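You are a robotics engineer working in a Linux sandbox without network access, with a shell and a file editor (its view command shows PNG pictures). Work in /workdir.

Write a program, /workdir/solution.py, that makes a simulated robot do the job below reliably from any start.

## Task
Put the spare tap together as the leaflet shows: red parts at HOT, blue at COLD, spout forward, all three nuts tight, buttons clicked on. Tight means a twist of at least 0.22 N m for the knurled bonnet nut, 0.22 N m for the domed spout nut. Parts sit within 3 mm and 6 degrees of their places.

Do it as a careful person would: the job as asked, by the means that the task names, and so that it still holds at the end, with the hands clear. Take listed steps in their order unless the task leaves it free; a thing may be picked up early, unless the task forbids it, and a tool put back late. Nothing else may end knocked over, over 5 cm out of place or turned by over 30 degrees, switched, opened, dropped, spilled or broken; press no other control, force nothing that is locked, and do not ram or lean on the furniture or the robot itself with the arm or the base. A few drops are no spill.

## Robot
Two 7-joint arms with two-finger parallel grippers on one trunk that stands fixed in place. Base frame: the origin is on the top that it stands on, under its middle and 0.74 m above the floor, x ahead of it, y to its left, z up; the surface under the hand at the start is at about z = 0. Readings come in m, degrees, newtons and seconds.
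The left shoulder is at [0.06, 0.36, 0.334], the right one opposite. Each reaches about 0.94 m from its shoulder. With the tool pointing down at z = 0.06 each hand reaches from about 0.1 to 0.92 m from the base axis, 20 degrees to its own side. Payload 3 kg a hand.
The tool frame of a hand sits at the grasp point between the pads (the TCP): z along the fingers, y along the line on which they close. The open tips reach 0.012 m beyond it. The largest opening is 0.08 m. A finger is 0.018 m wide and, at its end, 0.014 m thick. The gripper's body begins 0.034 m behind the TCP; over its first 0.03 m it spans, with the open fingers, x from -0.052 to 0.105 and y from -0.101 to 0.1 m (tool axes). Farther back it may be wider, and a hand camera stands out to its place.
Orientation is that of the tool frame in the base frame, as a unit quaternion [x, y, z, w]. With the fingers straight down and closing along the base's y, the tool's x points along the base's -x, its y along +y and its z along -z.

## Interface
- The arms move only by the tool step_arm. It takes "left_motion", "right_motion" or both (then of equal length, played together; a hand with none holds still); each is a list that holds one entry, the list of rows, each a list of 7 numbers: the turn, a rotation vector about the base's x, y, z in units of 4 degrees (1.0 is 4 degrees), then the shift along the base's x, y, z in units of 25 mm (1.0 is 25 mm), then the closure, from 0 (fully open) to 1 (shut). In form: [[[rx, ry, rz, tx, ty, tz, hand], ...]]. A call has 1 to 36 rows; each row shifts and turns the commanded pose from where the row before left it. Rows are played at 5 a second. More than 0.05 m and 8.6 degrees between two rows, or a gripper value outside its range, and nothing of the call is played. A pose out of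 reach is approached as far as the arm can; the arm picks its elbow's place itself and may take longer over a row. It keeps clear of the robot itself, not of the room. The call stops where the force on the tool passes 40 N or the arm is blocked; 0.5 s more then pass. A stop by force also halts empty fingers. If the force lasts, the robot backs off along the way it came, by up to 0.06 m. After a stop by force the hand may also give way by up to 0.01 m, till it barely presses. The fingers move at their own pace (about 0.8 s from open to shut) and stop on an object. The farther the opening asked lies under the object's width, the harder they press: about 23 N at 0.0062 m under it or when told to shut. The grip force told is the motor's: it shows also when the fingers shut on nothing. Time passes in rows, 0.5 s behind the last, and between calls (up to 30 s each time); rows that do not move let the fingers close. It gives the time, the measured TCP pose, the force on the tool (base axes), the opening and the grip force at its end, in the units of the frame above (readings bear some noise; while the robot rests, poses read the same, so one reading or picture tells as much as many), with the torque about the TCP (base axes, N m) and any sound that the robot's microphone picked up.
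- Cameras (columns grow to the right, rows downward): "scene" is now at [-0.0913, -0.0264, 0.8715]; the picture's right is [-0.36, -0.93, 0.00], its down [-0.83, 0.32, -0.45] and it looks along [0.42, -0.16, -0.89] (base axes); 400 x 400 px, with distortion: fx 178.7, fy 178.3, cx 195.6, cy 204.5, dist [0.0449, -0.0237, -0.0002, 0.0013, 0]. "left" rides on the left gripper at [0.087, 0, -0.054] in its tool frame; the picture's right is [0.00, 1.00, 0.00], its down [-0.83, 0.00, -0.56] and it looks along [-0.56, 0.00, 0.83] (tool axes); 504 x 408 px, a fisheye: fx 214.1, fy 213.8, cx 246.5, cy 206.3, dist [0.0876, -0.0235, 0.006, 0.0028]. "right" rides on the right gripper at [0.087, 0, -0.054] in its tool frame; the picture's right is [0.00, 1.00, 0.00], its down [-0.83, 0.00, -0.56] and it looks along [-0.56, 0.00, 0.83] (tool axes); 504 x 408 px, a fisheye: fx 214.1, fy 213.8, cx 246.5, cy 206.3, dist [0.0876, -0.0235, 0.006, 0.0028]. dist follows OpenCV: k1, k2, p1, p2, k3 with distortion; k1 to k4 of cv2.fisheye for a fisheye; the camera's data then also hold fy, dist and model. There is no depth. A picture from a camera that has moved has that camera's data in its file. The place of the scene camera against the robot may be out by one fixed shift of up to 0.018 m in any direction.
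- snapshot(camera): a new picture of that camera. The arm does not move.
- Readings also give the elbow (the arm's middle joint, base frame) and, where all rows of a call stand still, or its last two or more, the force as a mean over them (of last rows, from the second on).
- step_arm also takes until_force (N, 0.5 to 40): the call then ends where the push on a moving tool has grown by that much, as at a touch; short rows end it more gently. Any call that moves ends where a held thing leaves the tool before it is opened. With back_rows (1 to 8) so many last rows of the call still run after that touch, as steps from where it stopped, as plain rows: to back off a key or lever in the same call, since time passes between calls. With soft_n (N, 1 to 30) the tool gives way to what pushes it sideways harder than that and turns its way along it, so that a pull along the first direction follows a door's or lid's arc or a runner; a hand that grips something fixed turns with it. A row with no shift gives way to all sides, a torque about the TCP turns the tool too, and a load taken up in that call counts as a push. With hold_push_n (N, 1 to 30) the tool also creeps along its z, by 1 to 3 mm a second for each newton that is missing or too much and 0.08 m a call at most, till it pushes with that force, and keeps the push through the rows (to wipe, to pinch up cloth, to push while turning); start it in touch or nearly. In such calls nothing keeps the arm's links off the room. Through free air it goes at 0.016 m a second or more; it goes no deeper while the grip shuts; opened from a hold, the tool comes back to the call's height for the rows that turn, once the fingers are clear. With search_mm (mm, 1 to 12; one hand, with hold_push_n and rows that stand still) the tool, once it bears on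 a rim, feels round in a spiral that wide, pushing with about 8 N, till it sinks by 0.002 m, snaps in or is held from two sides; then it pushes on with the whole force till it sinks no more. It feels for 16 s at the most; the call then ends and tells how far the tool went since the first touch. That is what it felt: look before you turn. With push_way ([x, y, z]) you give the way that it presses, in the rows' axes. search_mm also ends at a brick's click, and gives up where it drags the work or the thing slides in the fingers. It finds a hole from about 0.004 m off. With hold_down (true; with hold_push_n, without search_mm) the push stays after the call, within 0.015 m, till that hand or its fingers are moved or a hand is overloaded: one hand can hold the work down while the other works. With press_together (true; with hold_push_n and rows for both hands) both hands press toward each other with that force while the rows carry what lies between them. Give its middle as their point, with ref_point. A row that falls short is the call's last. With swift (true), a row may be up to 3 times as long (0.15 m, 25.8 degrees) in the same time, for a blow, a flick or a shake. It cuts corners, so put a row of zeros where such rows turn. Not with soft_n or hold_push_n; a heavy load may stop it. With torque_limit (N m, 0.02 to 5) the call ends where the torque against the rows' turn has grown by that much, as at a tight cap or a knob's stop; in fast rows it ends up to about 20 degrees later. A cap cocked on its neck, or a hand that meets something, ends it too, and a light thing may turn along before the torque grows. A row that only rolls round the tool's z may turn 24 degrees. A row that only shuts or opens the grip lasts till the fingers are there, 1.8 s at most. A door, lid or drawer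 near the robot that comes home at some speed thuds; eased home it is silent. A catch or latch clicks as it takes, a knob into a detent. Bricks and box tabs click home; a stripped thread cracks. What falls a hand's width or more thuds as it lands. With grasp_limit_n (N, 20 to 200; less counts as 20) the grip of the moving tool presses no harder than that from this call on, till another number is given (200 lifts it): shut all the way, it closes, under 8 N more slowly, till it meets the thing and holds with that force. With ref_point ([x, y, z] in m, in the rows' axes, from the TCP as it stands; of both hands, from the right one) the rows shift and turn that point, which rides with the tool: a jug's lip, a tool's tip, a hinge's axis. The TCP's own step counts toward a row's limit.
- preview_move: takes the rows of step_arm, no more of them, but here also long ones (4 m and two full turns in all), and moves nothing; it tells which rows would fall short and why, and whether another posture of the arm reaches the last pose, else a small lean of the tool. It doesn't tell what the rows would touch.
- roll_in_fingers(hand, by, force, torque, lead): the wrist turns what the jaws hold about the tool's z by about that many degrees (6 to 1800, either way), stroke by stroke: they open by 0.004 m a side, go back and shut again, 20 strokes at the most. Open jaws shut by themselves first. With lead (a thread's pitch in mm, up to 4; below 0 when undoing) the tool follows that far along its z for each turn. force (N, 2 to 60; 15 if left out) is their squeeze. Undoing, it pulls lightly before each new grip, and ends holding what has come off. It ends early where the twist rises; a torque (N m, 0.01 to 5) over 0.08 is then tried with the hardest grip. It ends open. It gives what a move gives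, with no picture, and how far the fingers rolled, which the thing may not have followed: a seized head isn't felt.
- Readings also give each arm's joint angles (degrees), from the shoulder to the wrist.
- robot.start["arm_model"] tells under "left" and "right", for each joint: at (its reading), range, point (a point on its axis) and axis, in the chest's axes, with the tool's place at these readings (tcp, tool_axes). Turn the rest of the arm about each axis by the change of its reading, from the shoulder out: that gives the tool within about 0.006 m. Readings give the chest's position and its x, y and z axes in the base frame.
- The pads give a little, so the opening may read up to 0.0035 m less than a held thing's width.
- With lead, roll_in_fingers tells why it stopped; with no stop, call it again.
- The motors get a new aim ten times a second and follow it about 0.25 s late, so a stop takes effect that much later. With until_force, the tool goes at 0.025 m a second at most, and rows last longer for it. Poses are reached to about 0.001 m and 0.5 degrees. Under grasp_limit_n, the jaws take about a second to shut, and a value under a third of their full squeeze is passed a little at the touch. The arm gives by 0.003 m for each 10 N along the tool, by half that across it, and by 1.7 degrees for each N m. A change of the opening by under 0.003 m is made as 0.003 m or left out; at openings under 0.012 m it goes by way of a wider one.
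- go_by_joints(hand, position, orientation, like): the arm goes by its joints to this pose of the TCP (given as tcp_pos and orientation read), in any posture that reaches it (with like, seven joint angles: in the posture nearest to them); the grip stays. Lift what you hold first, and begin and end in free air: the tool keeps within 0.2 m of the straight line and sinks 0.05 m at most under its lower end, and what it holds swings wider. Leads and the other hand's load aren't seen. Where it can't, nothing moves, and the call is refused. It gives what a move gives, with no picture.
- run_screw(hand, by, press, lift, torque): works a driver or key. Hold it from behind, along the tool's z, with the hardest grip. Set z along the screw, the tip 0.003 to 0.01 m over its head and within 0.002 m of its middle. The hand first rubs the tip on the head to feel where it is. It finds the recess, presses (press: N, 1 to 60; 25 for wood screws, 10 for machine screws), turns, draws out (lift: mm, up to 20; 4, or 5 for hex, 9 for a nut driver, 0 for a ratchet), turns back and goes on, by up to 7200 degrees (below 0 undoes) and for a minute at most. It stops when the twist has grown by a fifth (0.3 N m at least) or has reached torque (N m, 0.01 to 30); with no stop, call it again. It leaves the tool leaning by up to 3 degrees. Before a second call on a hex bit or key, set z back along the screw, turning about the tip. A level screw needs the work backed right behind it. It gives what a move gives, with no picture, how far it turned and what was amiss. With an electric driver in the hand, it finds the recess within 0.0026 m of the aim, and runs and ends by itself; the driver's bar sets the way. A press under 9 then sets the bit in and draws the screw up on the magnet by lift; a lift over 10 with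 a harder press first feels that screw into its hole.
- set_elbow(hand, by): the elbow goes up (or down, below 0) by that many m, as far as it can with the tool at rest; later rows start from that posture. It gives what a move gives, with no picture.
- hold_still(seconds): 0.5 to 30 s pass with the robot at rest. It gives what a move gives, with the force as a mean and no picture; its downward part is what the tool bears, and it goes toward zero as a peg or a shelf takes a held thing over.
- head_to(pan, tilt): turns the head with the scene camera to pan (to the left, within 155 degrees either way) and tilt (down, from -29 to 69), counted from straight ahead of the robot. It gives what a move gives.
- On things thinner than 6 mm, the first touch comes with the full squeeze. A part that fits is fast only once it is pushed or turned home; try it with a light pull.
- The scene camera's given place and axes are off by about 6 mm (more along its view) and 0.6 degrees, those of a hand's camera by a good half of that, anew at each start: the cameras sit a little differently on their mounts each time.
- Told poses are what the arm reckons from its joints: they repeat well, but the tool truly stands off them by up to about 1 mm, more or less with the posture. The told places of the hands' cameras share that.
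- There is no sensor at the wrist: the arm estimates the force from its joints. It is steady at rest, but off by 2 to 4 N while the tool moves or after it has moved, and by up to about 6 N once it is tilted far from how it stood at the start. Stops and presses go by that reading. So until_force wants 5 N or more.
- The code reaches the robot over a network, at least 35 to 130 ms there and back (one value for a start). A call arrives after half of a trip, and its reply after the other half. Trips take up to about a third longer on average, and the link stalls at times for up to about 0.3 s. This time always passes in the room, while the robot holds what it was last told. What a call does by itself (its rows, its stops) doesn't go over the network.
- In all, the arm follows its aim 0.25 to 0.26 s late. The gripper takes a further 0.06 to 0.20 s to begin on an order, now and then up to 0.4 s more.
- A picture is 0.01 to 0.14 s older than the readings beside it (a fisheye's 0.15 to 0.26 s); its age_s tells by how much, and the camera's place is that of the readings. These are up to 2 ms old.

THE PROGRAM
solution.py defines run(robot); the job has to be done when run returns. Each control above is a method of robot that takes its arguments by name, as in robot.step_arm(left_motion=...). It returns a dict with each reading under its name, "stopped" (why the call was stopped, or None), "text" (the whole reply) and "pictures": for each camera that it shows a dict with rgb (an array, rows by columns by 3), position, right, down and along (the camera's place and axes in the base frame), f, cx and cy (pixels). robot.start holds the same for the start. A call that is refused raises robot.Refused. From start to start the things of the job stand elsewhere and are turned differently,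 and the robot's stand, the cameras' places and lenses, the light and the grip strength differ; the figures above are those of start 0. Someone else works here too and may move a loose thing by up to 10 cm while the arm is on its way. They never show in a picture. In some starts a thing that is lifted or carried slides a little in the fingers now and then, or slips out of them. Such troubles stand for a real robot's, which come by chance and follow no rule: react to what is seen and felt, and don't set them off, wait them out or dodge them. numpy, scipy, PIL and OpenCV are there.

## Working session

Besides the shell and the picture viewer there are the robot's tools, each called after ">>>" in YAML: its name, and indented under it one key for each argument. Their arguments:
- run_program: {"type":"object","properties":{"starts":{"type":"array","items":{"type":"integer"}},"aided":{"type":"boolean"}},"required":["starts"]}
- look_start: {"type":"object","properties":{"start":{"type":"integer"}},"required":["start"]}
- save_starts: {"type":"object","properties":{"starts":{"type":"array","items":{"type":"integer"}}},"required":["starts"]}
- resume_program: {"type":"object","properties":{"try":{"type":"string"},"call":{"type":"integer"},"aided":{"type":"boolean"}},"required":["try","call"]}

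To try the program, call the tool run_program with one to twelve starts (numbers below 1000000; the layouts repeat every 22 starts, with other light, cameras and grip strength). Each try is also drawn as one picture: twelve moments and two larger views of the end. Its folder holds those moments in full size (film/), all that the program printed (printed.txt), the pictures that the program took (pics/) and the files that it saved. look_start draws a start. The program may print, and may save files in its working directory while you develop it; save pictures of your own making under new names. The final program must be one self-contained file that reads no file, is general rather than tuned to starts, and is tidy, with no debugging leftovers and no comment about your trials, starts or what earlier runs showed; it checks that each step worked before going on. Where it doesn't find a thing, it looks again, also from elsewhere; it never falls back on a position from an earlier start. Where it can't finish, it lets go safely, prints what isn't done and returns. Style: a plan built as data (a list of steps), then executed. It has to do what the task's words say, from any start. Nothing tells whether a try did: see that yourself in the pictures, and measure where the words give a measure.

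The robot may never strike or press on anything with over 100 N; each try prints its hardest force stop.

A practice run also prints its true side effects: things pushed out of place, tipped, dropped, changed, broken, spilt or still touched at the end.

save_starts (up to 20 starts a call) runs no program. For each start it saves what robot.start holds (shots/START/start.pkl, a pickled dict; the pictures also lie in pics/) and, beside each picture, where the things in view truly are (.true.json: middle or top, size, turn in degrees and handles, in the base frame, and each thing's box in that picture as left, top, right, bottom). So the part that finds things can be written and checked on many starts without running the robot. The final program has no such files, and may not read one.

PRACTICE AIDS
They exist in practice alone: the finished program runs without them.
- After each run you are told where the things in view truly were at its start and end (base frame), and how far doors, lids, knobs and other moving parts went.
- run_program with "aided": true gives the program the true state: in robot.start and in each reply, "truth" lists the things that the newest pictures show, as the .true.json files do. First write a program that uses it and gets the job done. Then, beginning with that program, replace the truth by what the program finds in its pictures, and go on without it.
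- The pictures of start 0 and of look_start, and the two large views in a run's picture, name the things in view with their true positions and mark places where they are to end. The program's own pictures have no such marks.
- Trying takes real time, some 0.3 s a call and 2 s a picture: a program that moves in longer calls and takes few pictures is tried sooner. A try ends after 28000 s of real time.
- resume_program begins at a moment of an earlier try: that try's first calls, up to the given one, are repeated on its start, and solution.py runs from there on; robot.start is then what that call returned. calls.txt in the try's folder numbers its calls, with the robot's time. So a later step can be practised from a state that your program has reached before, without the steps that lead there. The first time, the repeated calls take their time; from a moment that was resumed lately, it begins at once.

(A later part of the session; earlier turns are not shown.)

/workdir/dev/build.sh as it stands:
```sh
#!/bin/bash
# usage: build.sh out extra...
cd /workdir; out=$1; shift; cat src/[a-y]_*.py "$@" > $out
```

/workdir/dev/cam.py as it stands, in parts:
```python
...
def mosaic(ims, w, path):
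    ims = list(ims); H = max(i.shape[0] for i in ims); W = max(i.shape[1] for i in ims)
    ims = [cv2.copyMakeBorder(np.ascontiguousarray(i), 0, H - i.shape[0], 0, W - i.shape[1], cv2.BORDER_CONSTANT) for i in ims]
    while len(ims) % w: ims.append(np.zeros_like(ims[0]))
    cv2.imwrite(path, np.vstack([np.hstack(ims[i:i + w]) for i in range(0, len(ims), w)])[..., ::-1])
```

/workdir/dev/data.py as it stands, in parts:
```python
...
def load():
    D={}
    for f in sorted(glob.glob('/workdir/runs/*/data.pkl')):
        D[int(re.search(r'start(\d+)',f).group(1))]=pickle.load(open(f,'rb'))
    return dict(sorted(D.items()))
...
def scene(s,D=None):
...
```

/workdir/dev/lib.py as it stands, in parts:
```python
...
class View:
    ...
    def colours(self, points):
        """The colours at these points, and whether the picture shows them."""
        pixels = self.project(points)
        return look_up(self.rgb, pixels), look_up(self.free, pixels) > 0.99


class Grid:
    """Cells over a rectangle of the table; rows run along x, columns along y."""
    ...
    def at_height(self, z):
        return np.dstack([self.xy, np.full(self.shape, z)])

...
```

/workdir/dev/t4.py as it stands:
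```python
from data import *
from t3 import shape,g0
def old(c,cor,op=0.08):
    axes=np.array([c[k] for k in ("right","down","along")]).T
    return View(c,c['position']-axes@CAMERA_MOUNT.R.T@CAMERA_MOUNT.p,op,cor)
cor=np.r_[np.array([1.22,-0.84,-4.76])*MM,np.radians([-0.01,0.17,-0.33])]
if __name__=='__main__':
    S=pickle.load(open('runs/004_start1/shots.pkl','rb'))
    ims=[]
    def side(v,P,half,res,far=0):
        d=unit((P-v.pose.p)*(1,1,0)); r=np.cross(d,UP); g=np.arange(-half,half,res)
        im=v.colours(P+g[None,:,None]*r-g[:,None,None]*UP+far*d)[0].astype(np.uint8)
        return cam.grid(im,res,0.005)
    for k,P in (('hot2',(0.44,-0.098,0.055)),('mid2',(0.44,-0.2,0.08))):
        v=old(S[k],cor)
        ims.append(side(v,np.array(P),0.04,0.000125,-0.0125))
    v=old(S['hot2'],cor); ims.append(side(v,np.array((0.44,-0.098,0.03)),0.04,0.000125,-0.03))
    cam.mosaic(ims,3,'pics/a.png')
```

```bash
cd /workdir && cat src/b_wfit.py src/c_tap.py
```

```text
# ---------------------------------------------------------------- shapes and their outlines

def spokes(axis, radius, spacing):
    """Unit vectors round an axis, about one spacing apart at this radius."""
    u = unit(np.cross(axis, vec(0.3, 0.5, 0.8)))
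    angles = np.linspace(0, 2 * np.pi, max(8, int(2 * np.pi * radius / spacing)), endpoint=False)
    return np.outer(np.cos(angles), u) + np.outer(np.sin(angles), np.cross(axis, u))


def midpoints(span, spacing):
    count = max(1, round(span / spacing))
    return (np.arange(count) + 0.5) / count


class Shape:
    """A rigid thing made of round pieces, each (one end, other end, radius), with rims of holes."""

    def __init__(self, pieces, holes=()):
        self.pieces = [(vec(*a) * MM, vec(*b) * MM, r * MM) for a, b, r in pieces]
        self.holes = [(vec(*centre) * MM, r * MM) for centre, r in holes]
        self.skin, self.normals, self.owner = self._surface(2.5 * MM)

    @classmethod
    def turned(cls, steps, holes=()):
        """A part turned about z: steps are (low, high, radius) and holes (height, radius), in mm."""
        return cls([((0, 0, low), (0, 0, high), r) for low, high, r in steps], [((0, 0, z), r) for z, r in holes])

    def _surface(self, spacing):
        """Points on the outer surface, with their normals and the piece that each lies on."""
        points, normals, owner = [], [], []
        for index, (a, b, radius) in enumerate(self.pieces):
            axis = unit(b - a)
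            bands = [(a + t * (b - a), radius, None) for t in midpoints(length(b - a), spacing)]
            for end, outward in ((a, -axis), (b, axis)):
                bore = max([r for centre, r in self.holes if length(centre - end) < MM], default=0.0)
                bands += [(end, bore + t * (radius - bore), outward) for t in midpoints(radius - bore, spacing)]
            for centre, r, outward in bands:
                radial = spokes(axis, r, spacing)
                points.append(centre + r * radial)
                normals.append(radial if outward is None else np.tile(outward, (len(radial), 1)))
                owner.append(np.full(len(radial), index))
        points, normals, owner = map(np.concatenate, (points, normals, owner))
        outer = self.distance(points + 0.5 * MM * normals) > 0
        return points[outer], normals[outer], owner[outer]

    def distance(self, points):
        """Of points from the shape, with its holes filled; below 0 inside."""
        nearest = np.inf
        for a, b, radius in self.pieces:
            axis = unit(b - a)
            along = (points - a) @ axis
            across = np.linalg.norm(points - a - along[..., None] * axis, axis=-1)
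            nearest = np.minimum(nearest, np.maximum(across - radius, np.maximum(-along, along - length(b - a))))
        return nearest

    def hides(self, eye, points, grow=-0.3 * MM, beyond=1.0):
        """Whether the line of sight from the eye to each point passes through the shape."""
        hidden = np.zeros(len(points), bool)
        sight = points - eye
        for a, b, radius in self.pieces:
            axis = unit(b - a)
            along, start = sight @ axis + 1e-12, (eye - a) @ axis
            across, offset = sight - np.outer(along, axis), eye - a - start * axis
            square = (across * across).sum(1) + 1e-12
            middle = -(across @ offset) / square
            spread = middle ** 2 - (offset @ offset - (radius + grow) ** 2) / square
            half = np.sqrt(np.maximum(spread, 0))
            ends = np.sort([(-grow - start) / along, (length(b - a) + grow - start) / along], axis=0)
            hidden |= (spread > 0) & (np.maximum(middle - half, ends[0]) < np.minimum(np.minimum(middle + half, ends[1]), beyond))
        return hidden

    def outline(self, eye, spacing=1.5 * MM, creases=True):
        """Visible edge points as seen from the eye (own frame), with their outward normals."""
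        points, normals, is_hole = [], [], []

        def rim(centre, axis, radius, outward, hole):
            radial = spokes(axis, radius, spacing)
            normal = unit(np.cross(np.cross(axis, radial), centre + radius * radial - eye))
            points.append(centre + radius * radial)
            normals.append(normal * np.sign((normal * (radial + outward)).sum(1, keepdims=True)))
            is_hole.append(np.full(len(radial), hole))

        for a, b, radius in self.pieces:
            axis = unit(b - a)
            rim(a, axis, radius, -axis, False)
            rim(b, axis, radius, axis, False)
            toward = eye - a - (eye - a) @ axis * axis
            if length(toward) > 1.2 * radius:
                cosine = radius / length(toward)
                steps = np.linspace(0, 1, int(length(b - a) / spacing) + 2)[1:-1, None]
                for side in (1, -1):
                    normal = cosine * unit(toward) + side * np.sqrt(1 - cosine ** 2) * np.cross(axis, unit(toward))
                    points.append(a + steps * (b - a) + radius * normal)
                    normals.append(np.tile(normal, (len(steps), 1)))
                    is_hole.append(np.zeros(len(steps), bool))
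        for centre, radius in self.holes:
            rim(centre, UP, radius, 0, True)
        points, normals, is_hole = map(np.concatenate, (points, normals, is_hole))
        through = is_hole & (len(self.holes) == 2)
        for centre, radius in self.holes:
            crossing = eye + (points - eye) * ((centre[2] - eye[2]) / (points[:, 2:] - eye[2] + 1e-12))
            through &= np.linalg.norm(crossing[:, :2], axis=1) < radius + 0.01 * MM
        keep = through | ~self.hides(eye, points)
        if not creases:
            keep &= is_hole | ~self.hides(eye, points + 0.6 * MM * normals, 0, 9.0)
        return points[keep], normals[keep]


@dataclass
class Edges:
    """Outline points of a shape and where one view shows edges for them."""
    view: View
    points: np.ndarray
    normals: np.ndarray
    found: np.ndarray
    weights: np.ndarray

    def misses(self, pose):
        """Distances in pixels between the outline at this pose and the edges."""
        return ((self.view.project(pose @ self.points) - self.found) * self.normals).sum(1)


def find_edges(view, shape, pose, reach, creases=True, spacing=1.5 * MM, tone=None):
    """The strongest edge within reach (pixels) across each visible outline point."""
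    points, outward = shape.outline(pose.local(view.pose.p), spacing, creases)
    pixels = view.project(pose @ points)
    along = np.cross(outward, unit(points - pose.local(view.pose.p)))
    tangents = unit(view.project(pose @ (points + 0.2 * MM * along)) - pixels)
    normals = tangents[:, ::-1] * (1, -1)
    normals *= np.sign(((view.project(pose @ (points + 0.2 * MM * outward)) - pixels) * normals).sum(1))[:, None]
    offsets = np.arange(-reach - 1, reach + 1.01, 0.5)
    line = pixels[:, None] + offsets[:, None] * normals[:, None]
    shown = look_up(view.free, line).min(1) > 0.99
    profile = sum(look_up(view.rgb, line + side * tangents[:, None]) for side in (-1, 0, 1)) / 3
    if tone is None:
        slope = np.linalg.norm(profile[:, 2:] - profile[:, :-2], axis=-1)
    else:
        slope = np.maximum(tone(profile[:, :-2]) - tone(profile[:, 2:]), 0)
    offsets = offsets[1:-1]
    peak = (slope * np.exp(-0.5 * (offsets / reach) ** 2))[:, 1:-1].argmax(1) + 1
    before, top, after = (slope[np.arange(len(peak)), peak + k] for k in (-1, 0, 1))
    shift = offsets[peak] + 0.5 * np.clip(0.5 * (after - before) / np.maximum(2 * top - before - after, 1e-3), -1, 1)
    weights = top / (top + 12) * (top >= np.maximum(before, after))
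    return Edges(view, *(a[shown] for a in (points, normals, pixels + shift[:, None] * normals, weights)))


def outline_scores(views, shape, pose, shifts, creases=True):
    """How well edges draw the shape's outline when the pose is moved by each of the shifts."""
    total, count = 0.0, 20.0
    for view in views:
        points, outward = shape.outline(pose.local(view.pose.p), 2.5 * MM, creases)
        along = np.cross(outward, unit(points - pose.local(view.pose.p)))
        du, dv = unit(view.project(pose @ (points + 0.2 * MM * along)) - view.project(pose @ points)).T
        pixels = view.project(pose @ points + np.asarray(shifts)[:, None])
        shown, grain = look_up(view.free, pixels), look_up(view.grain, pixels)
        total = total + (shown * (grain[..., 0] * (du * du - dv * dv) - grain[..., 1] * 2 * du * dv)).sum(1)
        count = count + shown.sum(1)
    return total / count


def robust_fit(misses, weights, spread, tolerance):
    """Parameters, each expected within its spread of zero, that make the misses small."""
    spread = np.asarray(spread, float)
    x = np.zeros(len(spread))
    base = misses(x)
    slopes = np.stack([(misses(spread * unit_step * 0.01) - base) / 0.01 for unit_step in np.eye(len(spread))], 1)
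    for _ in range(8):
        trust = weights / (1 + ((base + slopes @ x) / tolerance) ** 2) / tolerance ** 2
        x = -np.linalg.solve(slopes.T @ (slopes * trust[:, None]) + np.eye(len(x)), slopes.T @ (trust * base))
    return x * spread


def fit_pose(views, shape, pose, spread, reaches=(4, 2.5, 1.5, 1.5), **options):
    """Draw the shape's outline onto the edges of the views; gives the pose and the share that fits."""
    for reach in reaches:
        edges = [find_edges(view, shape, pose, reach, **options) for view in views]
        weights = np.concatenate([e.weights for e in edges])
        if len(weights) < 12:
            return pose, 0.0

        def misses(change):
            return np.concatenate([e.misses(pose.nudged(change)) for e in edges])
        change = robust_fit(misses, weights, spread, reach / 3)
        share = float(np.mean(weights * (np.abs(misses(change)) < 0.8)))
        pose = pose.nudged(change)
    return pose, share


# ---------------------------------------------------------------- the tap

TABLE = ((0.02, -0.70), (0.68, 0.32))
PORTS = {"hot": vec(0, 0.102, 0.0615), "cold": vec(0, -0.102, 0.0615), "post": vec(0, 0, 0.1032)}
PORT_RADIUS = 0.0127
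TAP_BRASS = Shape([((0, 102, 50), (0, 102, 61.4), 12.7), ((0, -102, 50), (0, -102, 61.4), 12.7),
                   ((0, 0, 50), (0, 0, 103.1), 12.35)])
FIXED = 1e-7    # the spread of a parameter that a fit is to leave alone


def find_tap(views):
    """The tap's rough frame (x away from the labels, y towards HOT), or None."""
    grid = Grid(*TABLE, 2 * MM)
    evidence = {}
    for z in {port[2] for port in PORTS.values()}:
        total, weights = 0, 1.0
        for view in views:
            layer = Layer(view, grid, z)
            brass = shade("brass", layer.rgb)
            weight = layer.weight * (layer.mean(layer.shown, 0, 0.018) > 0.95)
            ring = layer.mean(brass, 0.009, 0.013) - layer.mean(brass, 0.016, 0.020)
            total, weights = total + weight * (ring + layer.circle(PORT_RADIUS)) / 2, weights + weight
        evidence[z] = total / weights
    headings = [turn("z", yaw) for yaw in np.arange(0, 180, 0.5)]
    posts = grid.peaks(evidence[PORTS["post"][2]], 0.01, 0.1)[:12]
    frames = [Pose(vec(*xy, 0), heading) for _, xy in posts for heading in headings]
    if not frames:
        return None
    scores = np.mean([grid.read(evidence[port[2]], np.array([frame @ port for frame in frames]))
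                      for port in PORTS.values()], axis=0)
    if scores.max() < 0.3:
        return None
    best = frames[int(scores.argmax())]
    label = box_points((-0.046, 0.088, 0.03), (-0.036, 0.115, 0.03), 2 * MM)

    def labels_fit(frame):
        return sum((shade(name, rgb) * shown).sum() for view in views for name, side in (("red", 1), ("blue", -1))
                   for rgb, shown in [view.colours(frame @ (label * (1, side, 1)))])
    return max((best, best @ Pose(np.zeros(3), turn("z", 180))), key=labels_fit)



def yellowness(rgb):
    return (rgb[..., 0] + rgb[..., 1]) / 2 - rgb[..., 2]


def calibrate(views, tap):
    """Fit one camera's offset and the tap's frame to the brass ports; also gives the share that fits."""
    correction = np.zeros(6)
    spread = [0.005] * 3 + [0.01] * 3 + [0.005, 0.005, FIXED, FIXED, FIXED, 0.02]
    for reach in (8, 5, 3, 2, 1.5, 1.5):
        for view in views:
            view.correct(correction)
        edges = [find_edges(view, TAP_BRASS, tap, reach, creases=False, tone=yellowness) for view in views]
        weights = np.concatenate([e.weights for e in edges])

        def misses(change):
            for view in views:
                view.correct(correction + change[:6])
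            return np.concatenate([e.misses(tap.nudged(change[6:])) for e in edges])
        change = robust_fit(misses, weights, spread, reach / 4)
        share = float(np.mean(weights * (np.abs(misses(change)) < 0.8)))
        correction, tap = correction + change[:6], tap.nudged(change[6:])
    return correction, tap, share


def white_balance(views, tap):
    """Gains that make the tap's chrome deck a light neutral grey."""
    deck = tap @ np.array([(x, y, 0.05) for x in (-0.015, 0, 0.015) for y in (-0.07, -0.055, 0.055, 0.07)])
    colours = np.concatenate([rgb[shown] for view in views for rgb, shown in [view.colours(deck)]])
    return 185 / np.median(colours[colours[:, 1] >= np.median(colours[:, 1])], axis=0)
```

```bash
cd /workdir && cat src/e_spout.py src/g_arm.py
```

```text
# ---------------------------------------------------------------- finding the spout

SPOUT = Shape([((0, 0, 0), (0, 0, 32), 19), ((16, 0, 16), (158, 0, 62), 8), ((156, 0, 64), (167, 0, 54), 8),
               ((166, 0, 57), (168, 0, 46), 8), ((168, 0, 46), (170, 0, 33), 9.5)],
              [((0, 0, z), r) for z in (0, 32) for r in (13, 19)])
TUBE_ROOT, TUBE_END = SPOUT.pieces[1][:2]
TUBE_WAY = unit(TUBE_END - TUBE_ROOT)


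def nearest_views(views, point, count):
    """The views that show this point, the closest first."""
    showing = [view for view in views if view.colours(np.array([point]))[1][0]]
    return sorted(showing, key=lambda view: length(view.pose.p - point))[:count]


def whiteness(rgb):
    return np.log(rgb.min(-1) + 20)


def stripes(views, grid, count):
    """Pale stripes as wide as the spout's tube, each as (middle, direction)."""
    best, headings = np.zeros(grid.shape), np.zeros(grid.shape)
    steps = np.arange(-0.056, 0.057, grid.cell)
    x, y = np.meshgrid(steps, steps, indexing="ij")
    for z in (0.015, 0.03, 0.045, 0.06):
        layers = [Layer(view, grid, z) for view in views]
        weights = sum(layer.weight * layer.shown for layer in layers) + 1e-6
        tone = (sum(whiteness(layer.rgb) * layer.weight * layer.shown for layer in layers) / weights).astype(np.float32)
        for heading in np.radians(np.arange(0, 180, 5)):
            along, across = x * np.cos(heading) + y * np.sin(heading), y * np.cos(heading) - x * np.sin(heading)

            def band(start, offset, half):
                kernel = (np.abs(along - start - 0.025) <= 0.025) * ramp(np.abs(across - offset), half + MM, half - MM)
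                return cv2.filter2D(tone, -1, (kernel / kernel.sum()).astype(np.float32))
            score = np.min([band(start, 0, 0.005) - band(start, side, 0.003)
                            for start in (-0.05, 0.0) for side in (-0.013, 0.013)], axis=0)
            headings, best = np.where(score > best, heading, headings), np.maximum(score, best)
    for _, xy in grid.peaks(best, 0.04, 0.05)[:count]:
        heading = headings[tuple(np.round((xy - grid.low) / grid.cell).astype(int))]
        yield vec(*xy, 0), vec(np.cos(heading), np.sin(heading), 0)


def tube_in_space(views, middle, way):
    """Two points on the axis of the tube whose stripe was seen here."""
    stations, aside, heights = np.linspace(-0.04, 0.04, 9), np.arange(-0.018, 0.019, 1.5 * MM), np.arange(0.006, 0.08, 3 * MM)
    s, l, z = np.meshgrid(stations, aside, heights, indexing="ij")
    points = middle + s[..., None] * way + l[..., None] * np.cross(UP, way) + z[..., None] * UP
    score = np.zeros(s.shape)
    for view in views:
        normal = unit(np.cross(way, points - view.pose.p))
        rgb, shown = view.colours(points + np.multiply.outer(vec(-10, 10, -5.5, -2, 2, 5.5) * MM, normal))
        tone = whiteness(rgb)
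        score += shown.all(0) * np.clip(tone[2:].mean(0) - tone[:2].mean(0), -0.2, 0.8)
    l0, z0, l1, z1 = np.indices(s.shape[1:] * 2).reshape(4, -1)
    total = sum(score[k, np.rint(l0 + (l1 - l0) * f).astype(int), np.rint(z0 + (z1 - z0) * f).astype(int)]
                for k, f in enumerate(np.linspace(0, 1, len(stations))))
    k = int(total.argmax())
    return points[0, l0[k], z0[k]], points[-1, l1[k], z1[k]]


def fit_spout(views, pose, reaches=(4, 2.5, 1.5, 1.5)):
    return fit_pose(views, SPOUT, pose, [0.005] * 3 + [0.15] * 3, reaches, creases=False)


def find_spout(views, grid):
    """The spout's pose in any attitude and the share of its outline that fits."""
    found = [(None, 0.0)]
    for middle, way in stripes(views, grid, 3):
        near = nearest_views(views, middle + 0.03 * UP, 5)
        if len(near) < 2:
            continue
        a, b = tube_in_space(near, middle, way)
        guesses = []
        for axis, roll in itertools.product((unit(b - a), unit(a - b)), range(0, 360, 15)):
            R = turn(axis, roll) @ Rotation.align_vectors([axis, UP], [TUBE_WAY, UP], [1e4, 1])[0].as_matrix()
            pose = Pose((a + b) / 2 - R @ (TUBE_ROOT + TUBE_END) / 2, R)
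            shifts = np.outer(np.arange(-0.04, 0.041, 2 * MM), axis)
            scores = outline_scores(near, SPOUT, pose, shifts, creases=False)
            guesses.append((scores.max(), pose + shifts[scores.argmax()]))
        guesses.sort(key=lambda guess: -guess[0])
        found += [fit_spout(near, pose) for _, pose in guesses[:4]]
    return max(found, key=lambda fit: fit[1])

# ---------------------------------------------------------------- arms

FULL_OPENING = 0.08
WRIST_BACK, WRIST_ASIDE = 0.207, 0.088      # the wrist's centre from the TCP
WRIST_REACH = (0.228, 0.700)                # of the wrist's centre from the shoulder
TRAVEL_HEIGHT = 0.20


class Arm:
    """One arm: its readings, its reach, its moves and its camera."""

    def __init__(self, robot, side):
        self.robot, self.side = robot, side
        self.sign = 1 if side == "left" else -1
        start = robot.start
        self.shoulder = np.array(start["chest position"]) + start["arm_model"][side]["point"][0]
        self.twist_middle = -45.0 * self.sign
        self.correction = np.zeros(6)
        self.closure = 0.0
        self._read(start)

    def _read(self, reply):
        def value(name):
            return np.array(reply[f"{self.side}_{name}"], float)
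        self.pose = Pose(value("tcp_pos"), Rotation.from_quat(value("orientation")).as_matrix())
        self.force, self.torque = value("wrist_force"), value("wrist_torque")
        self.opening, self.joints = float(value("opening")), value("joint angles")
        self.reply = reply
        return reply

    # Poses about the shoulder: azimuth, radius, height, lean (two numbers) and twist.

    def polar(self, pose):
        offset = pose.p - self.shoulder
        azimuth = bearing(offset)
        local = turn("z", -azimuth) @ pose.R @ pointing_down()
        lean = unit(np.cross(UP, local[:, 2])) * angle_between(UP, local[:, 2])
        twist = bearing((Rotation.from_rotvec(-lean, degrees=True).as_matrix() @ local)[:, 0])
        twist = self.twist_middle + wrap(twist - self.twist_middle)
        return vec(azimuth, length(offset[:2]), pose.p[2], lean[0], lean[1], twist)

    def from_polar(self, polar):
        azimuth, radius, height, lean_x, lean_y, twist = polar
        place = self.shoulder * (1, 1, 0) + turn("z", azimuth) @ vec(radius, 0, height)
        lean = Rotation.from_rotvec([lean_x, lean_y, 0], degrees=True).as_matrix()
        return Pose(place, turn("z", azimuth) @ lean @ pointing_down(twist))

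    def wrist(self, pose):
        """Where the wrist's centre is when the tool has this pose."""
        along = pose.R[:, 2]
        flange = pose.p - WRIST_BACK * along
        outward = unit((flange - self.shoulder) * (1, 1, 0))
        return flange - WRIST_ASIDE * unit(np.cross(along, np.cross(UP, outward)))

    def reaches(self, pose):
        span = length(self.wrist(pose) - self.shoulder)
        return WRIST_REACH[0] < span < WRIST_REACH[1] and abs(self.polar(pose)[5] - self.twist_middle) < 155

    # Moves

    def rows(self, poses):
        rows, last = [], self.pose
        for pose in poses:
            spin = Rotation.from_matrix(pose.R @ last.R.T).as_rotvec(degrees=True)
            rows.append([*map(float, spin / 4), *map(float, (pose.p - last.p) / 0.025), self.closure])
            last = pose
        return rows

    def play(self, poses, **options):
        """Lead the tool through these poses; gives the reason if the move was stopped."""
        for first in range(0, len(poses), 36):
            rows = self.rows(poses[first:first + 36])
            reply = self._read(self.robot.step_arm(**{f"{self.side}_motion": [rows]}, **options))
            if reply["stopped"]:
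                return reply["stopped"]
        return None

    @staticmethod
    def straight(start, goal, stride=0.03, swing=7.5):
        spin = Rotation.from_matrix(goal.R @ start.R.T).as_rotvec()
        count = max(1, int(np.ceil(max(length(goal.p - start.p) / stride, np.degrees(length(spin)) / swing))))
        return [start.nudged(np.concatenate([goal.p - start.p, spin]) * k / count) for k in range(1, count + 1)]

    def arc(self, start, goal):
        """A way round the shoulder that keeps the wrist's twist within its range."""
        a, b = self.polar(start), self.polar(goal)
        change = b - a
        shift = np.hypot(np.radians(change[0]) * max(a[1], b[1]), length(change[1:3]))
        swing = abs(change[0] + change[5]) + length(change[3:5]) + abs(change[0]) * np.radians(length(a[3:5]) + length(b[3:5]))
        count = max(1, int(np.ceil(max(shift / 0.04, swing / 7.8))))
        return [self.from_polar(a + change * k / count) for k in range(1, count + 1)]

    def follow(self, poses):
        stopped = self.play(list(poses) + [poses[-1]])
        if stopped:
            raise Trouble(f"the {self.side} arm was stopped: {stopped}")
        if length(self.pose.p - poses[-1].p) > 0.012:
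            raise Trouble(f"the {self.side} arm fell short of its aim")

    def move(self, goal, stride=0.03):
        self.follow(self.straight(self.pose, goal, stride))

    def swing_to(self, goal):
        self.follow(self.arc(self.pose, goal))

    def set_opening(self, opening, **options):
        self.closure = float(np.clip(1 - opening / FULL_OPENING, 0, 1))
        return self.play([self.pose], **options)

    def rest(self, seconds=0.5):
        return self._read(self.robot.hold_still(seconds=seconds))

    def look(self):
        picture = self.robot.snapshot(camera=self.side)["pictures"][self.side]
        return View(picture, self.pose.p, self.opening, self.correction)


def camera_at(place, orientation):
    """The tool's pose that puts its camera at this place."""
    return Pose(place - orientation @ CAMERA_MOUNT.p, orientation)
```

```bash
cd /workdir && cat dev/x0.py dev/data.py dev/t9.py dev/collect.py
```

```text
import pickle
np.set_printoptions(precision=2,suppress=True,linewidth=200)
SH=dict(cart=Shape.turned([(0,12,8.5),(12,15,12),(15,18,6),(18,59.5,4.3)]),div=Shape.turned([(0,22,7.1),(22,34,4.1)]),seat=Shape.turned([(0,12,8.8)],[(12,4)]),
 button=Shape.turned([(0,10,8.8)]),ring=Shape.turned([(0,8,19)],[(8,13)]),dome=Shape.turned([(0,20,19),(20,23,17)]),knob=Shape.turned([(0,10,20),(10,30,22.5)],[(32,4.6)]),nut=Shape.turned([(0,13,17.5),(13,16,17)],[(16,7)]))
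class X:
    def __init__(s, robot):
        s.robot=robot; s.L,s.R=Arm(robot,'left'),Arm(robot,'right'); s.shots={}; s.truth={}; s.note(robot.start.get('truth'))
    def note(s,T):
        for t in T or []: s.truth.setdefault(t['name'],[]).append(t)
    def snap(s,tag,A=None,show=None):
        A=A or s.R; A.play([A.pose]*2)
        r=s.robot.snapshot(camera=A.side); c=r['pictures'][A.side]; s.note(r.get('truth'))
        c.update(p=A.pose.p,R=A.pose.R,q=A.joints,side=A.side,opening=A.opening,cor=A.correction); s.shots[tag]=c
        pickle.dump(s.shots,open('shots.pkl','wb'))
        for t in r.get('truth') or []:
            if show and show in t['name'] and length(np.array(t['centre'])[:2]-A.pose.p[:2])<0.06: print('   T',tag,t['name'],t['centre'],'yaw',t['yaw'],'tilt',t['tilt'])
        return View(c,A.pose.p,A.opening,A.correction)
    def log(s,tag,A=None,text=False):
        A=A or s.R; r=A.reply
        print(tag,f"t={r['time_s']:.1f}",A.pose.p*1000,'F',A.force,'T',A.torque,'op %.1f'%(A.opening*1000),r['stopped'] or '', r.get('sound') or '')
        if text: print('    ',' | '.join(l for l in r['text'].split('\n') if not l.startswith(('left_','right_','time_s','chest','head'))))
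    def park(s,A):
        A.move(Pose(A.pose.p*(1,1,0)+(0,0,max(A.pose.p[2],0.3)),A.pose.R)); A.swing_to(A.from_polar((55*A.sign,0.42,0.36,0,0,0)))
    def calib(s,tap,A=None):
        A=A or s.R; V=[]
        for tw in (-90,0,90,180):
            p=tap@vec(0,0,0.19); P=Pose(p,pointing_down(bearing(p-A.shoulder)-A.sign*tw))
            while not A.reaches(P): P=P+unit((A.shoulder-p)*(1,1,0))*0.01
            A.swing_to(P); V.append(s.snap(f'cal{tw}',A))
        A.correction,tap,sh=calibrate(V,tap); print('cor',A.correction.round(5).tolist(),'tap',tap.p.round(5).tolist(),bearing(tap.R[:,0]),sh); return tap
    def up(s,z=0.2,A=None):
        A=A or s.R; A.move(Pose(vec(*A.pose.p[:2],max(z,A.pose.p[2])),A.pose.R))
    def G(s,p,yaw,pitch,h0):
        R=pointing_down(yaw,pitch); xc=-min(5,pitch/4)*MM
        return Pose(vec(*p)+UP*(h0+(0.009+xc)*np.sin(np.radians(pitch)))-R@vec(xc,0,0.012),R)
    def back(s,P,z=0.2):
        Q=P+UP*(z-P.p[2])
        while not s.R.reaches(Q): Q=Q+unit((Q.p-s.R.shoulder)*(1,1,0))*0.01
        return Q
    def leave(s,z=0.2):
        A=s.R
        if A.pose.p[2]<z-0.005: A.move(s.back(A.pose,z))
    def over(s,P,z=0.2):
        A=s.R; s.leave(z); A.swing_to(s.back(P,z)); A.move(P)
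    def pick(s,kind,xy,h0,op,tag,yaw=None,**kw):
        A=s.R; A.set_opening(0.08); xy=vec(*xy)
        if yaw is None: yaw=bearing(xy-A.shoulder[:2])
        for pitch in range(0,50,5):
            if all(A.reaches(s.G((*xy,z),yaw,pitch,h0)) for z in (0,0.04)): break
        s.over(s.G((*xy,0.04),yaw,pitch,h0)); V=[s.snap(tag+'_b')]
        P,sh=fit_pose(V,SH[kind],Pose(vec(*xy,0)),[.003,.003]+[FIXED]*4); print('fit',tag,'pitch',pitch,(P.p[:2]-xy)*1000,round(sh,2))
        A.set_opening(op); A.move(s.G(P.p+UP*0.04,yaw,pitch,h0)); A.move(s.G(P.p,yaw,pitch,h0),0.01); s.log('at')
        A.set_opening(0,**kw); A.rest(); s.log('grip'); A.move(s.G(P.p+UP*0.04,yaw,pitch,h0)); s.snap(tag+'_held')
        s.g=(pitch,h0)
    def down(s,dz,step,tag,**kw):
        A=s.R
        for k in range(int(round(dz/step))):
            st=s.robot.step_arm(right_motion=[[[0,0,0,0,0,-step/0.025,A.closure]]+[[0]*6+[A.closure]]*2],**kw); A._read(st); s.log(tag)
            if extra(st): print(extra(st))
            if st["stopped"] or A.force[2]>25: break
def resumed(robot):
    x=X(robot); x.R.correction=vec(0.0014,-0.00046,-0.00477,0.00107,0.0016,-0.00085); x.R.closure=0.0 if x.R.reply['right_gripper_force']<3 else 1.0
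    if not x.R.closure: x.R.closure=1-x.R.opening/0.08
    return x,x.R,Pose(vec(0.43976,-0.19977,0),turn('z',-0.1))
def extra(r):
    return [l for l in r['text'].split('\n') if not l.startswith(('left_','right_','time_s','chest','head','right joints','left joints','stops so'))]
import sys; sys.path.insert(0,'/workdir/dev')
from lib import *; import pickle, glob, time, cam, re
np.set_printoptions(precision=2,suppress=True,linewidth=200)
def load():
    D={}
    for f in sorted(glob.glob('/workdir/runs/*/data.pkl')):
        D[int(re.search(r'start(\d+)',f).group(1))]=pickle.load(open(f,'rb'))
    return dict(sorted(D.items()))
def draw(view,shape,pose,half=60,scale=4,**kw):
    c=view.project(pose@np.mean([(a+b)/2 for a,b,r in shape.pieces],0))
    M=np.array([[scale,0,(half-c[0])*scale],[0,scale,(half-c[1])*scale]],float)
    im=cv2.warpAffine(view.rgb,M,(2*half*scale,2*half*scale),flags=cv2.INTER_CUBIC).clip(0,255).astype(np.uint8)
    P,_=shape.outline(pose.local(view.pose.p),**kw)
    for u,v in (view.project(pose@P)-c+half)*scale:
        cv2.circle(im,(int(u*16),int(v*16)),12,(255,0,255),-1,cv2.LINE_AA,4)
    return im[::-1,::-1].copy()
def scene(s,D=None):
    d=(D or load())[s]; f=f'/workdir/dev/cal{s}.pkl'
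    import os
    if os.path.exists(f): C=pickle.load(open(f,'rb'))
    else:
        C={}
        for side in ('right','left'):
            V=[View(c,c['p'],0.08,np.zeros(6)) for c in d['shots'] if c['tag'] in('calib','survey','close') and c['side']==side and (c['tag']=='calib' or length(c['position'][:2]-d['tap'][0][:2])<0.25)]
            cor,tap,sh=calibrate(V,Pose(*d['tap'])); C[side]=(cor,tap.p,tap.R,sh,white_balance(V,tap))
        pickle.dump(C,open(f,'wb'))
    V=[]
    for c in d['shots']:
        v=View(c,c['p'],c['opening'],C[c['side']][0],C[c['side']][4]); v.tag=c['tag']; v.side=c['side']; v.name=c.get('name'); v.centre=c.get('centre'); V.append(v)
    return V,Pose(*C['right'][1:3]),d['truth'],C
def flat(v,x,y,z,half,res):
    n=int(round(half/res)); g=np.arange(-n,n+1)*res; X,Y=np.meshgrid(x-g,y-g,indexing='ij')
    return v.colours(np.stack([X,Y,np.full_like(X,z)],-1))[0].clip(0,255).astype(np.uint8)
from data import *
from t4 import old,cor
D=load(); SC={s:scene(s,D) for s in D}
S5=pickle.load(open('runs/005_start1/shots.pkl','rb'))
def fit_shape(mk,g,inst,reaches=(2,2,1.5,1.5,1.5)):
    g=np.array(g,float); inst=[list(i) for i in inst]
    for reach in reaches:
        S=mk(g); rows=[];res=[];ws=[];tot=[]
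        for i,(W,P0) in enumerate(inst):
            P0,sh=fit_pose(W,S,P0,[.002]*2+[FIXED]*4,(reach,)); inst[i][1]=P0; tot.append(sh)
            for v in W:
                e=find_edges(v,S,P0,reach); P=e.points
                if len(P)<5: continue
                R=np.hypot(P[:,0],P[:,1]); rad=unit(P*(1,1,0))
                def tab(S): return np.array([(a[2],b[2],r) for a,b,r in S.pieces]+[(c[2],c[2]+1e-9,r) for c,r in S.holes])
                T=tab(S); d=abs(R[:,None]-T[:,2])+np.maximum(np.maximum(T[:,0]-P[:,2:],P[:,2:]-T[:,1]),0); k=d.argmin(1); t=np.clip((P[:,2]-T[k,0])/(T[k,1]-T[k,0]),0,1)
                def m(g,x):
                    T=tab(mk(g))[k]; Q=rad*T[:,2:]+np.outer(T[:,0]+t*(T[:,1]-T[:,0]),UP)
                    return ((v.project((P0+x)@Q)-e.found)*e.normals).sum(1)
                m0=m(g,np.zeros(3)); J=np.zeros((len(P),len(g)+2*len(inst)))
                for j in range(len(g)): J[:,j]=(m(g+0.01*np.eye(len(g))[j],np.zeros(3))-m0)/0.01
                for j in range(2): J[:,len(g)+2*i+j]=(m(g,1e-5*np.eye(3)[j])-m0)/1e-2
                rows.append(J);res.append(m0);ws.append(e.weights)
        J=np.vstack(rows);m0=np.concatenate(res);w=np.concatenate(ws); x=np.zeros(J.shape[1])
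        for _ in range(8):
            tr=w/(1+((m0+J@x)/0.6)**2); x=-np.linalg.solve(J.T@(J*tr[:,None])+2*np.eye(len(x)),J.T@(tr*m0))
        g=g+x[:len(g)]
    return g,np.mean(tot),inst
class Sh(Shape):
    def _surface(s,sp): return None,None,None
K=dict(cart=('cartridge',lambda g:Sh.turned([(0,g[0],g[1]),(g[0],g[2],g[3]),(g[2],g[4],g[5]),(g[4],g[6],g[7])]),[14,8.5,17,12,19,6,60,4.2]),
 div=('diverter',lambda g:Sh.turned([(0,g[0],g[1]),(g[0],g[2],g[3])]),[22,7.1,34,4.1]),
 seat=('seat',lambda g:Sh.turned([(0,g[0],g[1])],[(g[0],g[2])]),[12,8.8,4]),
 button=('button',lambda g:Sh.turned([(g[2],g[0],g[1])]),[10,8.8,0]),
 ring=('ring',lambda g:Sh.turned([(0,g[0],g[1])],[(0,g[2]),(g[0],g[2])]),[8,19,13]),
 dome=('domed',lambda g:Sh.turned([(0,g[0],g[1])]),[22,18.5]),
 knob=('knob',lambda g:Sh.turned([(0,g[0],g[1]),(g[0],g[2],g[3])],[(g[4],g[5])]),[6,20,31,21.5,32,4.6]),
 nut=('bonnet',lambda g:Sh.turned([(0,g[0],g[1])],[(g[2],g[3])]),[16,17.2,16,7]))
ims=[]
for nm,(key,mk,g) in K.items():
    inst=[]
    for s in (1,3,4,7,13):
        V,tap,T,C=SC[s]
        for t in T:
            if key in t['name'] and t['size'][0]<0.05 and 'bridge' not in t['name']:
                c=np.array(t['centre'])*(1,1,0); inst.append(([v for v in nearest_views(V,c,8) if length(v.pose.p-c)<0.27][:4],Pose(c)))
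    inst=[i for i in inst if len(i[0])>1][:6]
    V=[old(S5[nm+k],cor,0.08) for k in ('_top','_over','_at')]
    inst+=[(V,Pose(S5[nm+'_top']['c']*(1,1,0)))]
    g,sh,I=fit_shape(mk,g,inst); print(nm,g.round(1),round(sh,2),len(inst),'err',np.std([(a[1].p-b[1].p)[:2]*1000 for a,b in zip(I,inst)],0))
    h=60 if nm in('cart','knob') else 40
    ims+=[draw(V[2],mk(g),I[-1][1],h,480//(2*h),spacing=2.5*MM)]
cam.mosaic(ims,4,'pics/a.png')
import pickle
def run(robot):
    L, R = Arm(robot, 'left'), Arm(robot, 'right')
    shots = []; truth = {}
    def note(T):
        for t in T or []: truth[(t['name'], tuple(t['centre']))] = t
    note(robot.start['truth'])
    def snap(A, tag, **kw):
        r = robot.snapshot(camera=A.side); c = r['pictures'][A.side]; note(r.get('truth'))
        c.update(p=A.pose.p, R=A.pose.R, q=A.joints, side=A.side, opening=A.opening, tag=tag, **kw); shots.append(c)
        return c
    def park(A):
        A.move(Pose(A.pose.p * (1, 1, 0) + (0, 0, max(A.pose.p[2], 0.3)), A.pose.R))
        A.swing_to(A.from_polar((55 * A.sign, 0.42, 0.36, 0, 0, 0)))
    def view(A, x, y, yaw, pitch):
        A.swing_to(camera_at(vec(x, y, 0.30), pointing_down(yaw, pitch))); snap(A, 'survey')
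    def calib(A):
        for tw in (-90, 0, 90, 180):
            p = tap @ vec(0, 0, 0.19)
            P = Pose(p, pointing_down(bearing(p - A.shoulder) - A.sign * tw))
            while not A.reaches(P): P = P + unit((A.shoulder - p) * (1, 1, 0)) * 0.01
            A.swing_to(P); A.rest(); snap(A, 'calib')
    def close(A, t):
        c = np.array(t['centre']); az = bearing(c - A.shoulder)
        for pitch in (15, 0, 30, -15):
            P = camera_at(vec(c[0], c[1], 0.2), pointing_down(az, pitch))
            if pitch <= 0: P = P + turn('z', az) @ vec(-0.04, 0, 0)
            if A.reaches(P) and P.p[0] < 0.58 and not (P.p[0] < 0.16 and abs(P.p[1]) < 0.15): break
        else: return False
        try: A.swing_to(P)
        except Trouble as e:
            open('short.txt', 'a').write(f"{e} {P.p} {A.pose.p} {A.joints} {A.polar(P)} {length(A.wrist(P) - A.shoulder)} {A.reply['text'][:300]}\n")
        snap(A, 'close', name=t['name'], centre=c); return True
    for A in (L, R): A.move(A.pose + UP * (0.36 - A.pose.p[2]))
    park(L)
    for v in ((0.2, -0.58, -40, 30), (0.42, -0.54, -10, 20), (0.46, -0.36, 0, 20), (0.26, -0.36, 0, 32), (0.15, -0.16, 60, 30), (0.3, -0.16, 20, 25), (0.47, -0.16, 10, 20), (0.46, 0.04, 20, 20)):
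        view(R, *v)
    tap = find_tap([View(c, c["p"], 0.08, np.zeros(6)) for c in shots])
    calib(R)
    sp = [t for t in truth.values() if t['name'] == 'swivel spout'][0]; c = np.array(sp['centre'])
    for dx, dy in ((0.0, 0), (0.03, 0.09), (0.03, -0.09), (0.1, 0)):
        p = vec(c[0] + dx, c[1] + dy, 0.21)
        P = camera_at(p, pointing_down(bearing(p - R.shoulder), 30))
        while not R.reaches(P): P = P + unit((p - R.shoulder) * (1, 1, 0)) * 0.01
        R.swing_to(P); snap(R, 'spout')
    todo = sorted([t for t in truth.values() if t['size'][1] < 0.05 and t['name'].split()[-1] in ('seat', 'cartridge', 'knob', 'diverter', 'ring', 'nut', 'button') and t['size'][0] < 0.05], key=lambda t: t['centre'][1])
    rest = [t for t in todo if not (t['centre'][1] < 0.0 and close(R, t))]
    park(R)
    for v in ((0.46, 0.2, 0, 20), (0.28, 0.2, -20, 30), (0.13, 0.12, -60, 30), (0.29, 0.02, -30, 25)):
        view(L, *v)
    calib(L)
    for t in rest:
        if t['centre'][1] > -0.2: close(L, t)
    pickle.dump(dict(shots=shots, truth=list(truth.values()), tap=(tap.p, tap.R)), open('data.pkl', 'wb'))
```

View /workdir/start0/pics/000_scene.png

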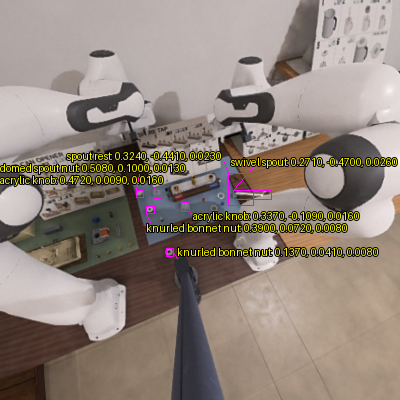

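```bash
cd /workdir && cat dev/cam.py && ls runs runs/020_start1 shots/3 shots/3/pics && python3 -c "
import sys; sys.path.insert(0,'dev')
from data import *
D=load()
for t in D[3]['truth']: print({k:v for k,v in t.items() if k not in ('box',)})
"
```

```text
import numpy as np, cv2, json
def basis(c): return np.array([c['right'], c['down'], c['along']], float)
def project(c, P):
    Q = (np.asarray(P, float) - c['position']) @ basis(c).T
    k = c['dist']
    if c['model'] == 'fisheye':
        r = np.hypot(Q[..., 0], Q[..., 1]) + 1e-12
        t = np.arctan2(r, Q[..., 2]); t2 = t * t
        s = t * (1 + t2 * (k[0] + t2 * (k[1] + t2 * (k[2] + t2 * k[3])))) / r
        x, y = Q[..., 0] * s, Q[..., 1] * s
    else:
        a, b = Q[..., 0] / Q[..., 2], Q[..., 1] / Q[..., 2]; r2 = a * a + b * b
        s = 1 + r2 * (k[0] + r2 * (k[1] + r2 * k[4]))
        x = a * s + 2 * k[2] * a * b + k[3] * (r2 + 2 * a * a); y = b * s + k[2] * (r2 + 2 * b * b) + 2 * k[3] * a * b
    return np.stack([c['cx'] + c['f'] * x, c['cy'] + c['fy'] * y], -1)
def ray(c, uv):
    uv = np.asarray(uv, float); k = c['dist']
    x, y = (uv[..., 0] - c['cx']) / c['f'], (uv[..., 1] - c['cy']) / c['fy']
    d = np.hypot(x, y) + 1e-12; t = d.copy()
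    for _ in range(12):
        t2 = t * t; t = d / (1 + t2 * (k[0] + t2 * (k[1] + t2 * (k[2] + t2 * k[3]))))
    return np.stack([np.sin(t) * x / d, np.sin(t) * y / d, np.cos(t)], -1) @ basis(c)
def hit(c, uv, z):
    d = ray(c, uv); return c['position'] + d * ((z - c['position'][2]) / d[..., 2])[..., None]
def tri(cs, uvs):
    A = np.zeros((3, 3)); b = np.zeros(3)
    for c, uv in zip(cs, uvs):
        d = ray(c, uv); M = np.eye(3) - np.outer(d, d); A += M; b += M @ c['position']
    return np.linalg.solve(A, b)
def sample(c, P, interp=cv2.INTER_CUBIC):
    uv = project(c, P).astype(np.float32)
    return cv2.remap(c['rgb'], uv[..., 0], uv[..., 1], interp)
def ortho(c, x, y, z, half, res):
    n = int(round(half / res)); g = np.arange(-n, n + 1) * res
    X, Y = np.meshgrid(x - g, y - g, indexing='ij')
    return sample(c, np.stack([X, Y, np.full_like(X, z)], -1))
def facing(c, P, half, res, up=(0, 0, 1), vertical=False):
    P = np.asarray(P, float); d = P - c['position']
    if vertical: d[2] = 0
    d /= np.linalg.norm(d); r = np.cross(d, up); r /= np.linalg.norm(r); u = np.cross(r, d)
    n = int(round(half / res)); g = np.arange(-n, n + 1) * res
    return sample(c, P + g[None, :, None] * r - g[:, None, None] * u)
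def grid(im, res, step=0.01):
    im = im.copy(); n = im.shape[0] // 2; s = step / res
    for i in range(-20, 21):
        v = int(round(n + i * s))
        if 0 <= v < im.shape[0]:
            im[v, :8] = (255, 255, 0); im[:8, v] = (255, 255, 0); im[v, n-1:n+2] = (255, 0, 255); im[n-1:n+2, v] = (255, 0, 255)
    return im
def mosaic(ims, w, path):
    ims = list(ims); H = max(i.shape[0] for i in ims); W = max(i.shape[1] for i in ims)
    ims = [cv2.copyMakeBorder(np.ascontiguousarray(i), 0, H - i.shape[0], 0, W - i.shape[1], cv2.BORDER_CONSTANT) for i in ims]
    while len(ims) % w: ims.append(np.zeros_like(ims[0]))
    cv2.imwrite(path, np.vstack([np.hstack(ims[i:i + w]) for i in range(0, len(ims), w)])[..., ::-1])
runs:
002_start1
003_start1
004_start1
005_start1
006_start1
007_start3
008_start3
009_start11
009_start4
010_start1
010_start10
010_start11
010_start13
010_start17
010_start3
010_start7
010_start8
011_start1
012_start1
013_start1
014_start1
015_start1
016_start1
017_start1
018_start1
019_start1
020_start1

runs/020_start1:
calls.txt
film
film.png
pics
printed.txt
shots.pkl
solution.py

shots/3:
pics
start.pkl

shots/3/pics:
000_left.json
000_left.png
000_left.true.json
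000_right.json
000_right.png
000_right.true.json
000_scene.json
000_scene.png
000_scene.true.json
{'name': 'rubber valve seat', 'centre': [0.145, -0.204, 0.006], 'size': [0.018, 0.018, 0.012], 'yaw': 130.0, 'tilt': 0, 'foot_top_z': [0.0, 0.012]}
{'name': 'red cartridge', 'centre': [0.533, 0.041, 0.03], 'size': [0.024, 0.024, 0.06], 'yaw': 92.0, 'tilt': 0, 'foot_top_z': [0.0, 0.06]}
{'name': 'acrylic knob', 'centre': [0.261, 0.09, 0.016], 'size': [0.046, 0.046, 0.032], 'yaw': 122.0, 'tilt': 0, 'foot_top_z': [0.0, 0.032]}
{'name': 'rubber valve seat', 'centre': [0.495, -0.181, 0.006], 'size': [0.018, 0.018, 0.012], 'yaw': -117.0, 'tilt': 0, 'foot_top_z': [0.0, 0.012]}
{'name': 'blue cartridge', 'centre': [0.154, -0.146, 0.03], 'size': [0.024, 0.024, 0.06], 'yaw': 101.0, 'tilt': 0, 'foot_top_z': [0.0, 0.06]}
{'name': 'acrylic knob', 'centre': [0.318, 0.194, 0.016], 'size': [0.046, 0.046, 0.032], 'yaw': -153.0, 'tilt': 0, 'foot_top_z': [0.0, 0.032]}
{'name': 'spray diverter', 'centre': [0.382, -0.217, 0.017], 'size': [0.015, 0.015, 0.034], 'yaw': 11.0, 'tilt': 0, 'foot_top_z': [0.0, 0.034]}
{'name': 'nylon bearing ring', 'centre': [0.21, -0.293, 0.004], 'size': [0.038, 0.038, 0.008], 'yaw': -109.0, 'tilt': 0, 'foot_top_z': [0.0, 0.008]}
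{'name': 'nylon bearing ring', 'centre': [0.274, -0.192, 0.004], 'size': [0.038, 0.038, 0.008], 'yaw': 124.0, 'tilt': 0, 'foot_top_z': [0.0, 0.008]}
{'name': 'swivel spout', 'centre': [0.32, -0.458, 0.033], 'size': [0.038, 0.198, 0.072], 'yaw': 43.0, 'tilt': 17, 'foot_top_z': [-0.03, 0.097]}
{'name': 'knurled bonnet nut', 'centre': [0.329, -0.012, 0.008], 'size': [0.035, 0.035, 0.016], 'yaw': -72.0, 'tilt': 0, 'foot_top_z': [0.0, 0.016]}
{'name': 'red index button', 'centre': [0.344, -0.201, 0.005], 'size': [0.018, 0.018, 0.01], 'yaw': 70.0, 'tilt': 0, 'foot_top_z': [0.0, 0.01]}
{'name': 'knurled bonnet nut', 'centre': [0.403, 0.134, 0.008], 'size': [0.035, 0.035, 0.016], 'yaw': -163.0, 'tilt': 0, 'foot_top_z': [0.0, 0.016]}
{'name': 'blue index button', 'centre': [0.345, -0.27, 0.005], 'size': [0.018, 0.018, 0.01], 'yaw': 30.0, 'tilt': 0, 'foot_top_z': [0.0, 0.01]}
{'name': 'domed spout nut', 'centre': [0.371, 0.067, 0.013], 'size': [0.038, 0.038, 0.026], 'yaw': -111.0, 'tilt': 0, 'foot_top_z': [0.0, 0.026]}
{'name': 'tap leaflet', 'centre': [0.625, -0.207, 0.133], 'size': [0.42, 0.193, 0.265], 'yaw': -89.0, 'tilt': 0, 'foot_top_z': [0.0, 0.265]}
{'name': 'spout rest', 'centre': [0.273, -0.414, 0.023], 'size': [0.072, 0.226, 0.046], 'yaw': -89.0, 'tilt': 0, 'foot_top_z': [0.0, 0.046]}
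{'name': 'pump leaflet', 'centre': [0.629, -0.777, 0.133], 'size': [0.42, 0.193, 0.265], 'yaw': -90.0, 'tilt': 0, 'foot_top_z': [0.0, 0.265]}
{'name': 'cartridge holder', 'centre': [0.25, -0.07, 0.007], 'size': [0.16, 0.04, 0.013], 'yaw': -90.0, 'tilt': 0, 'foot_top_z': [0.0, 0.013]}
{'name': 'micro switch block', 'centre': [0.435, 0.27, 0.012], 'size': [0.01, 0.028, 0.023], 'yaw': -90.0, 'tilt': 0, 'foot_top_z': [0.0, 0.023]}
{'name': 'tap leaflet', 'centre': [0.633, -0.209, 0.133], 'size': [0.42, 0.193, 0.265], 'yaw': -90.0, 'tilt': 0, 'foot_top_z': [0.0, 0.265]}
{'name': 'can opener shell', 'centre': [0.31, 0.558, 0.054], 'size': [0.251, 0.112, 0.084], 'yaw': -90.0, 'tilt': 0, 'foot_top_z': [0.012, 0.096]}
{'name': 'bearing bridge', 'centre': [0.34, 0.25, 0.004], 'size': [0.018, 0.076, 0.008], 'yaw': -90.0, 'tilt': 0, 'foot_top_z': [0.0, 0.008]}
{'name': 'knurled thumb nut', 'centre': [0.24, 0.21, 0.005], 'size': [0.018, 0.018, 0.01], 'yaw': -90.0, 'tilt': 0, 'foot_top_z': [0.0, 0.01]}
{'name': 'knurled thumb nut', 'centre': [0.24, 0.26, 0.005], 'size': [0.018, 0.018, 0.01], 'yaw': -90.0, 'tilt': 0, 'foot_top_z': [0.0, 0.01]}
{'name': 'brass spacer', 'centre': [0.24, 0.31, 0.01], 'size': [0.012, 0.012, 0.02], 'yaw': -90.0, 'tilt': 0, 'foot_top_z': [0.0, 0.02]}
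{'name': 'tap leaflet', 'centre': [0.635, -0.206, 0.133], 'size': [0.42, 0.193, 0.265], 'yaw': -91.0, 'tilt': 0, 'foot_top_z': [0.0, 0.265]}
```

```bash
cd /workdir && dev/build.sh dev/lib.py && cat > dev/t10.py <<'E'
from data import *
D=load(); ims=[]
for s in (3,11):
    V,tap,T,C=scene(s,D); g=Grid((0.02,-0.66),(0.68,0.32),0.001)
    best=np.zeros(g.shape); im=np.zeros(g.shape+(3,))
    for v in V:
        if v.tag!='survey': continue
        P=g.at_height(0.0); rgb,sh=v.colours(P); d=v.pose.p-P; w=sh*(d[...,2]/np.linalg.norm(d,axis=-1))
        im[w>best]=rgb[w>best]; best=np.maximum(w,best)
    ims.append(im.clip(0,255).astype(np.uint8)[::-1,::-1])
cam.mosaic(ims,1,'pics/a.png')
E
cd /workdir && python3 dev/t10.py
```

```text
(no output)
```

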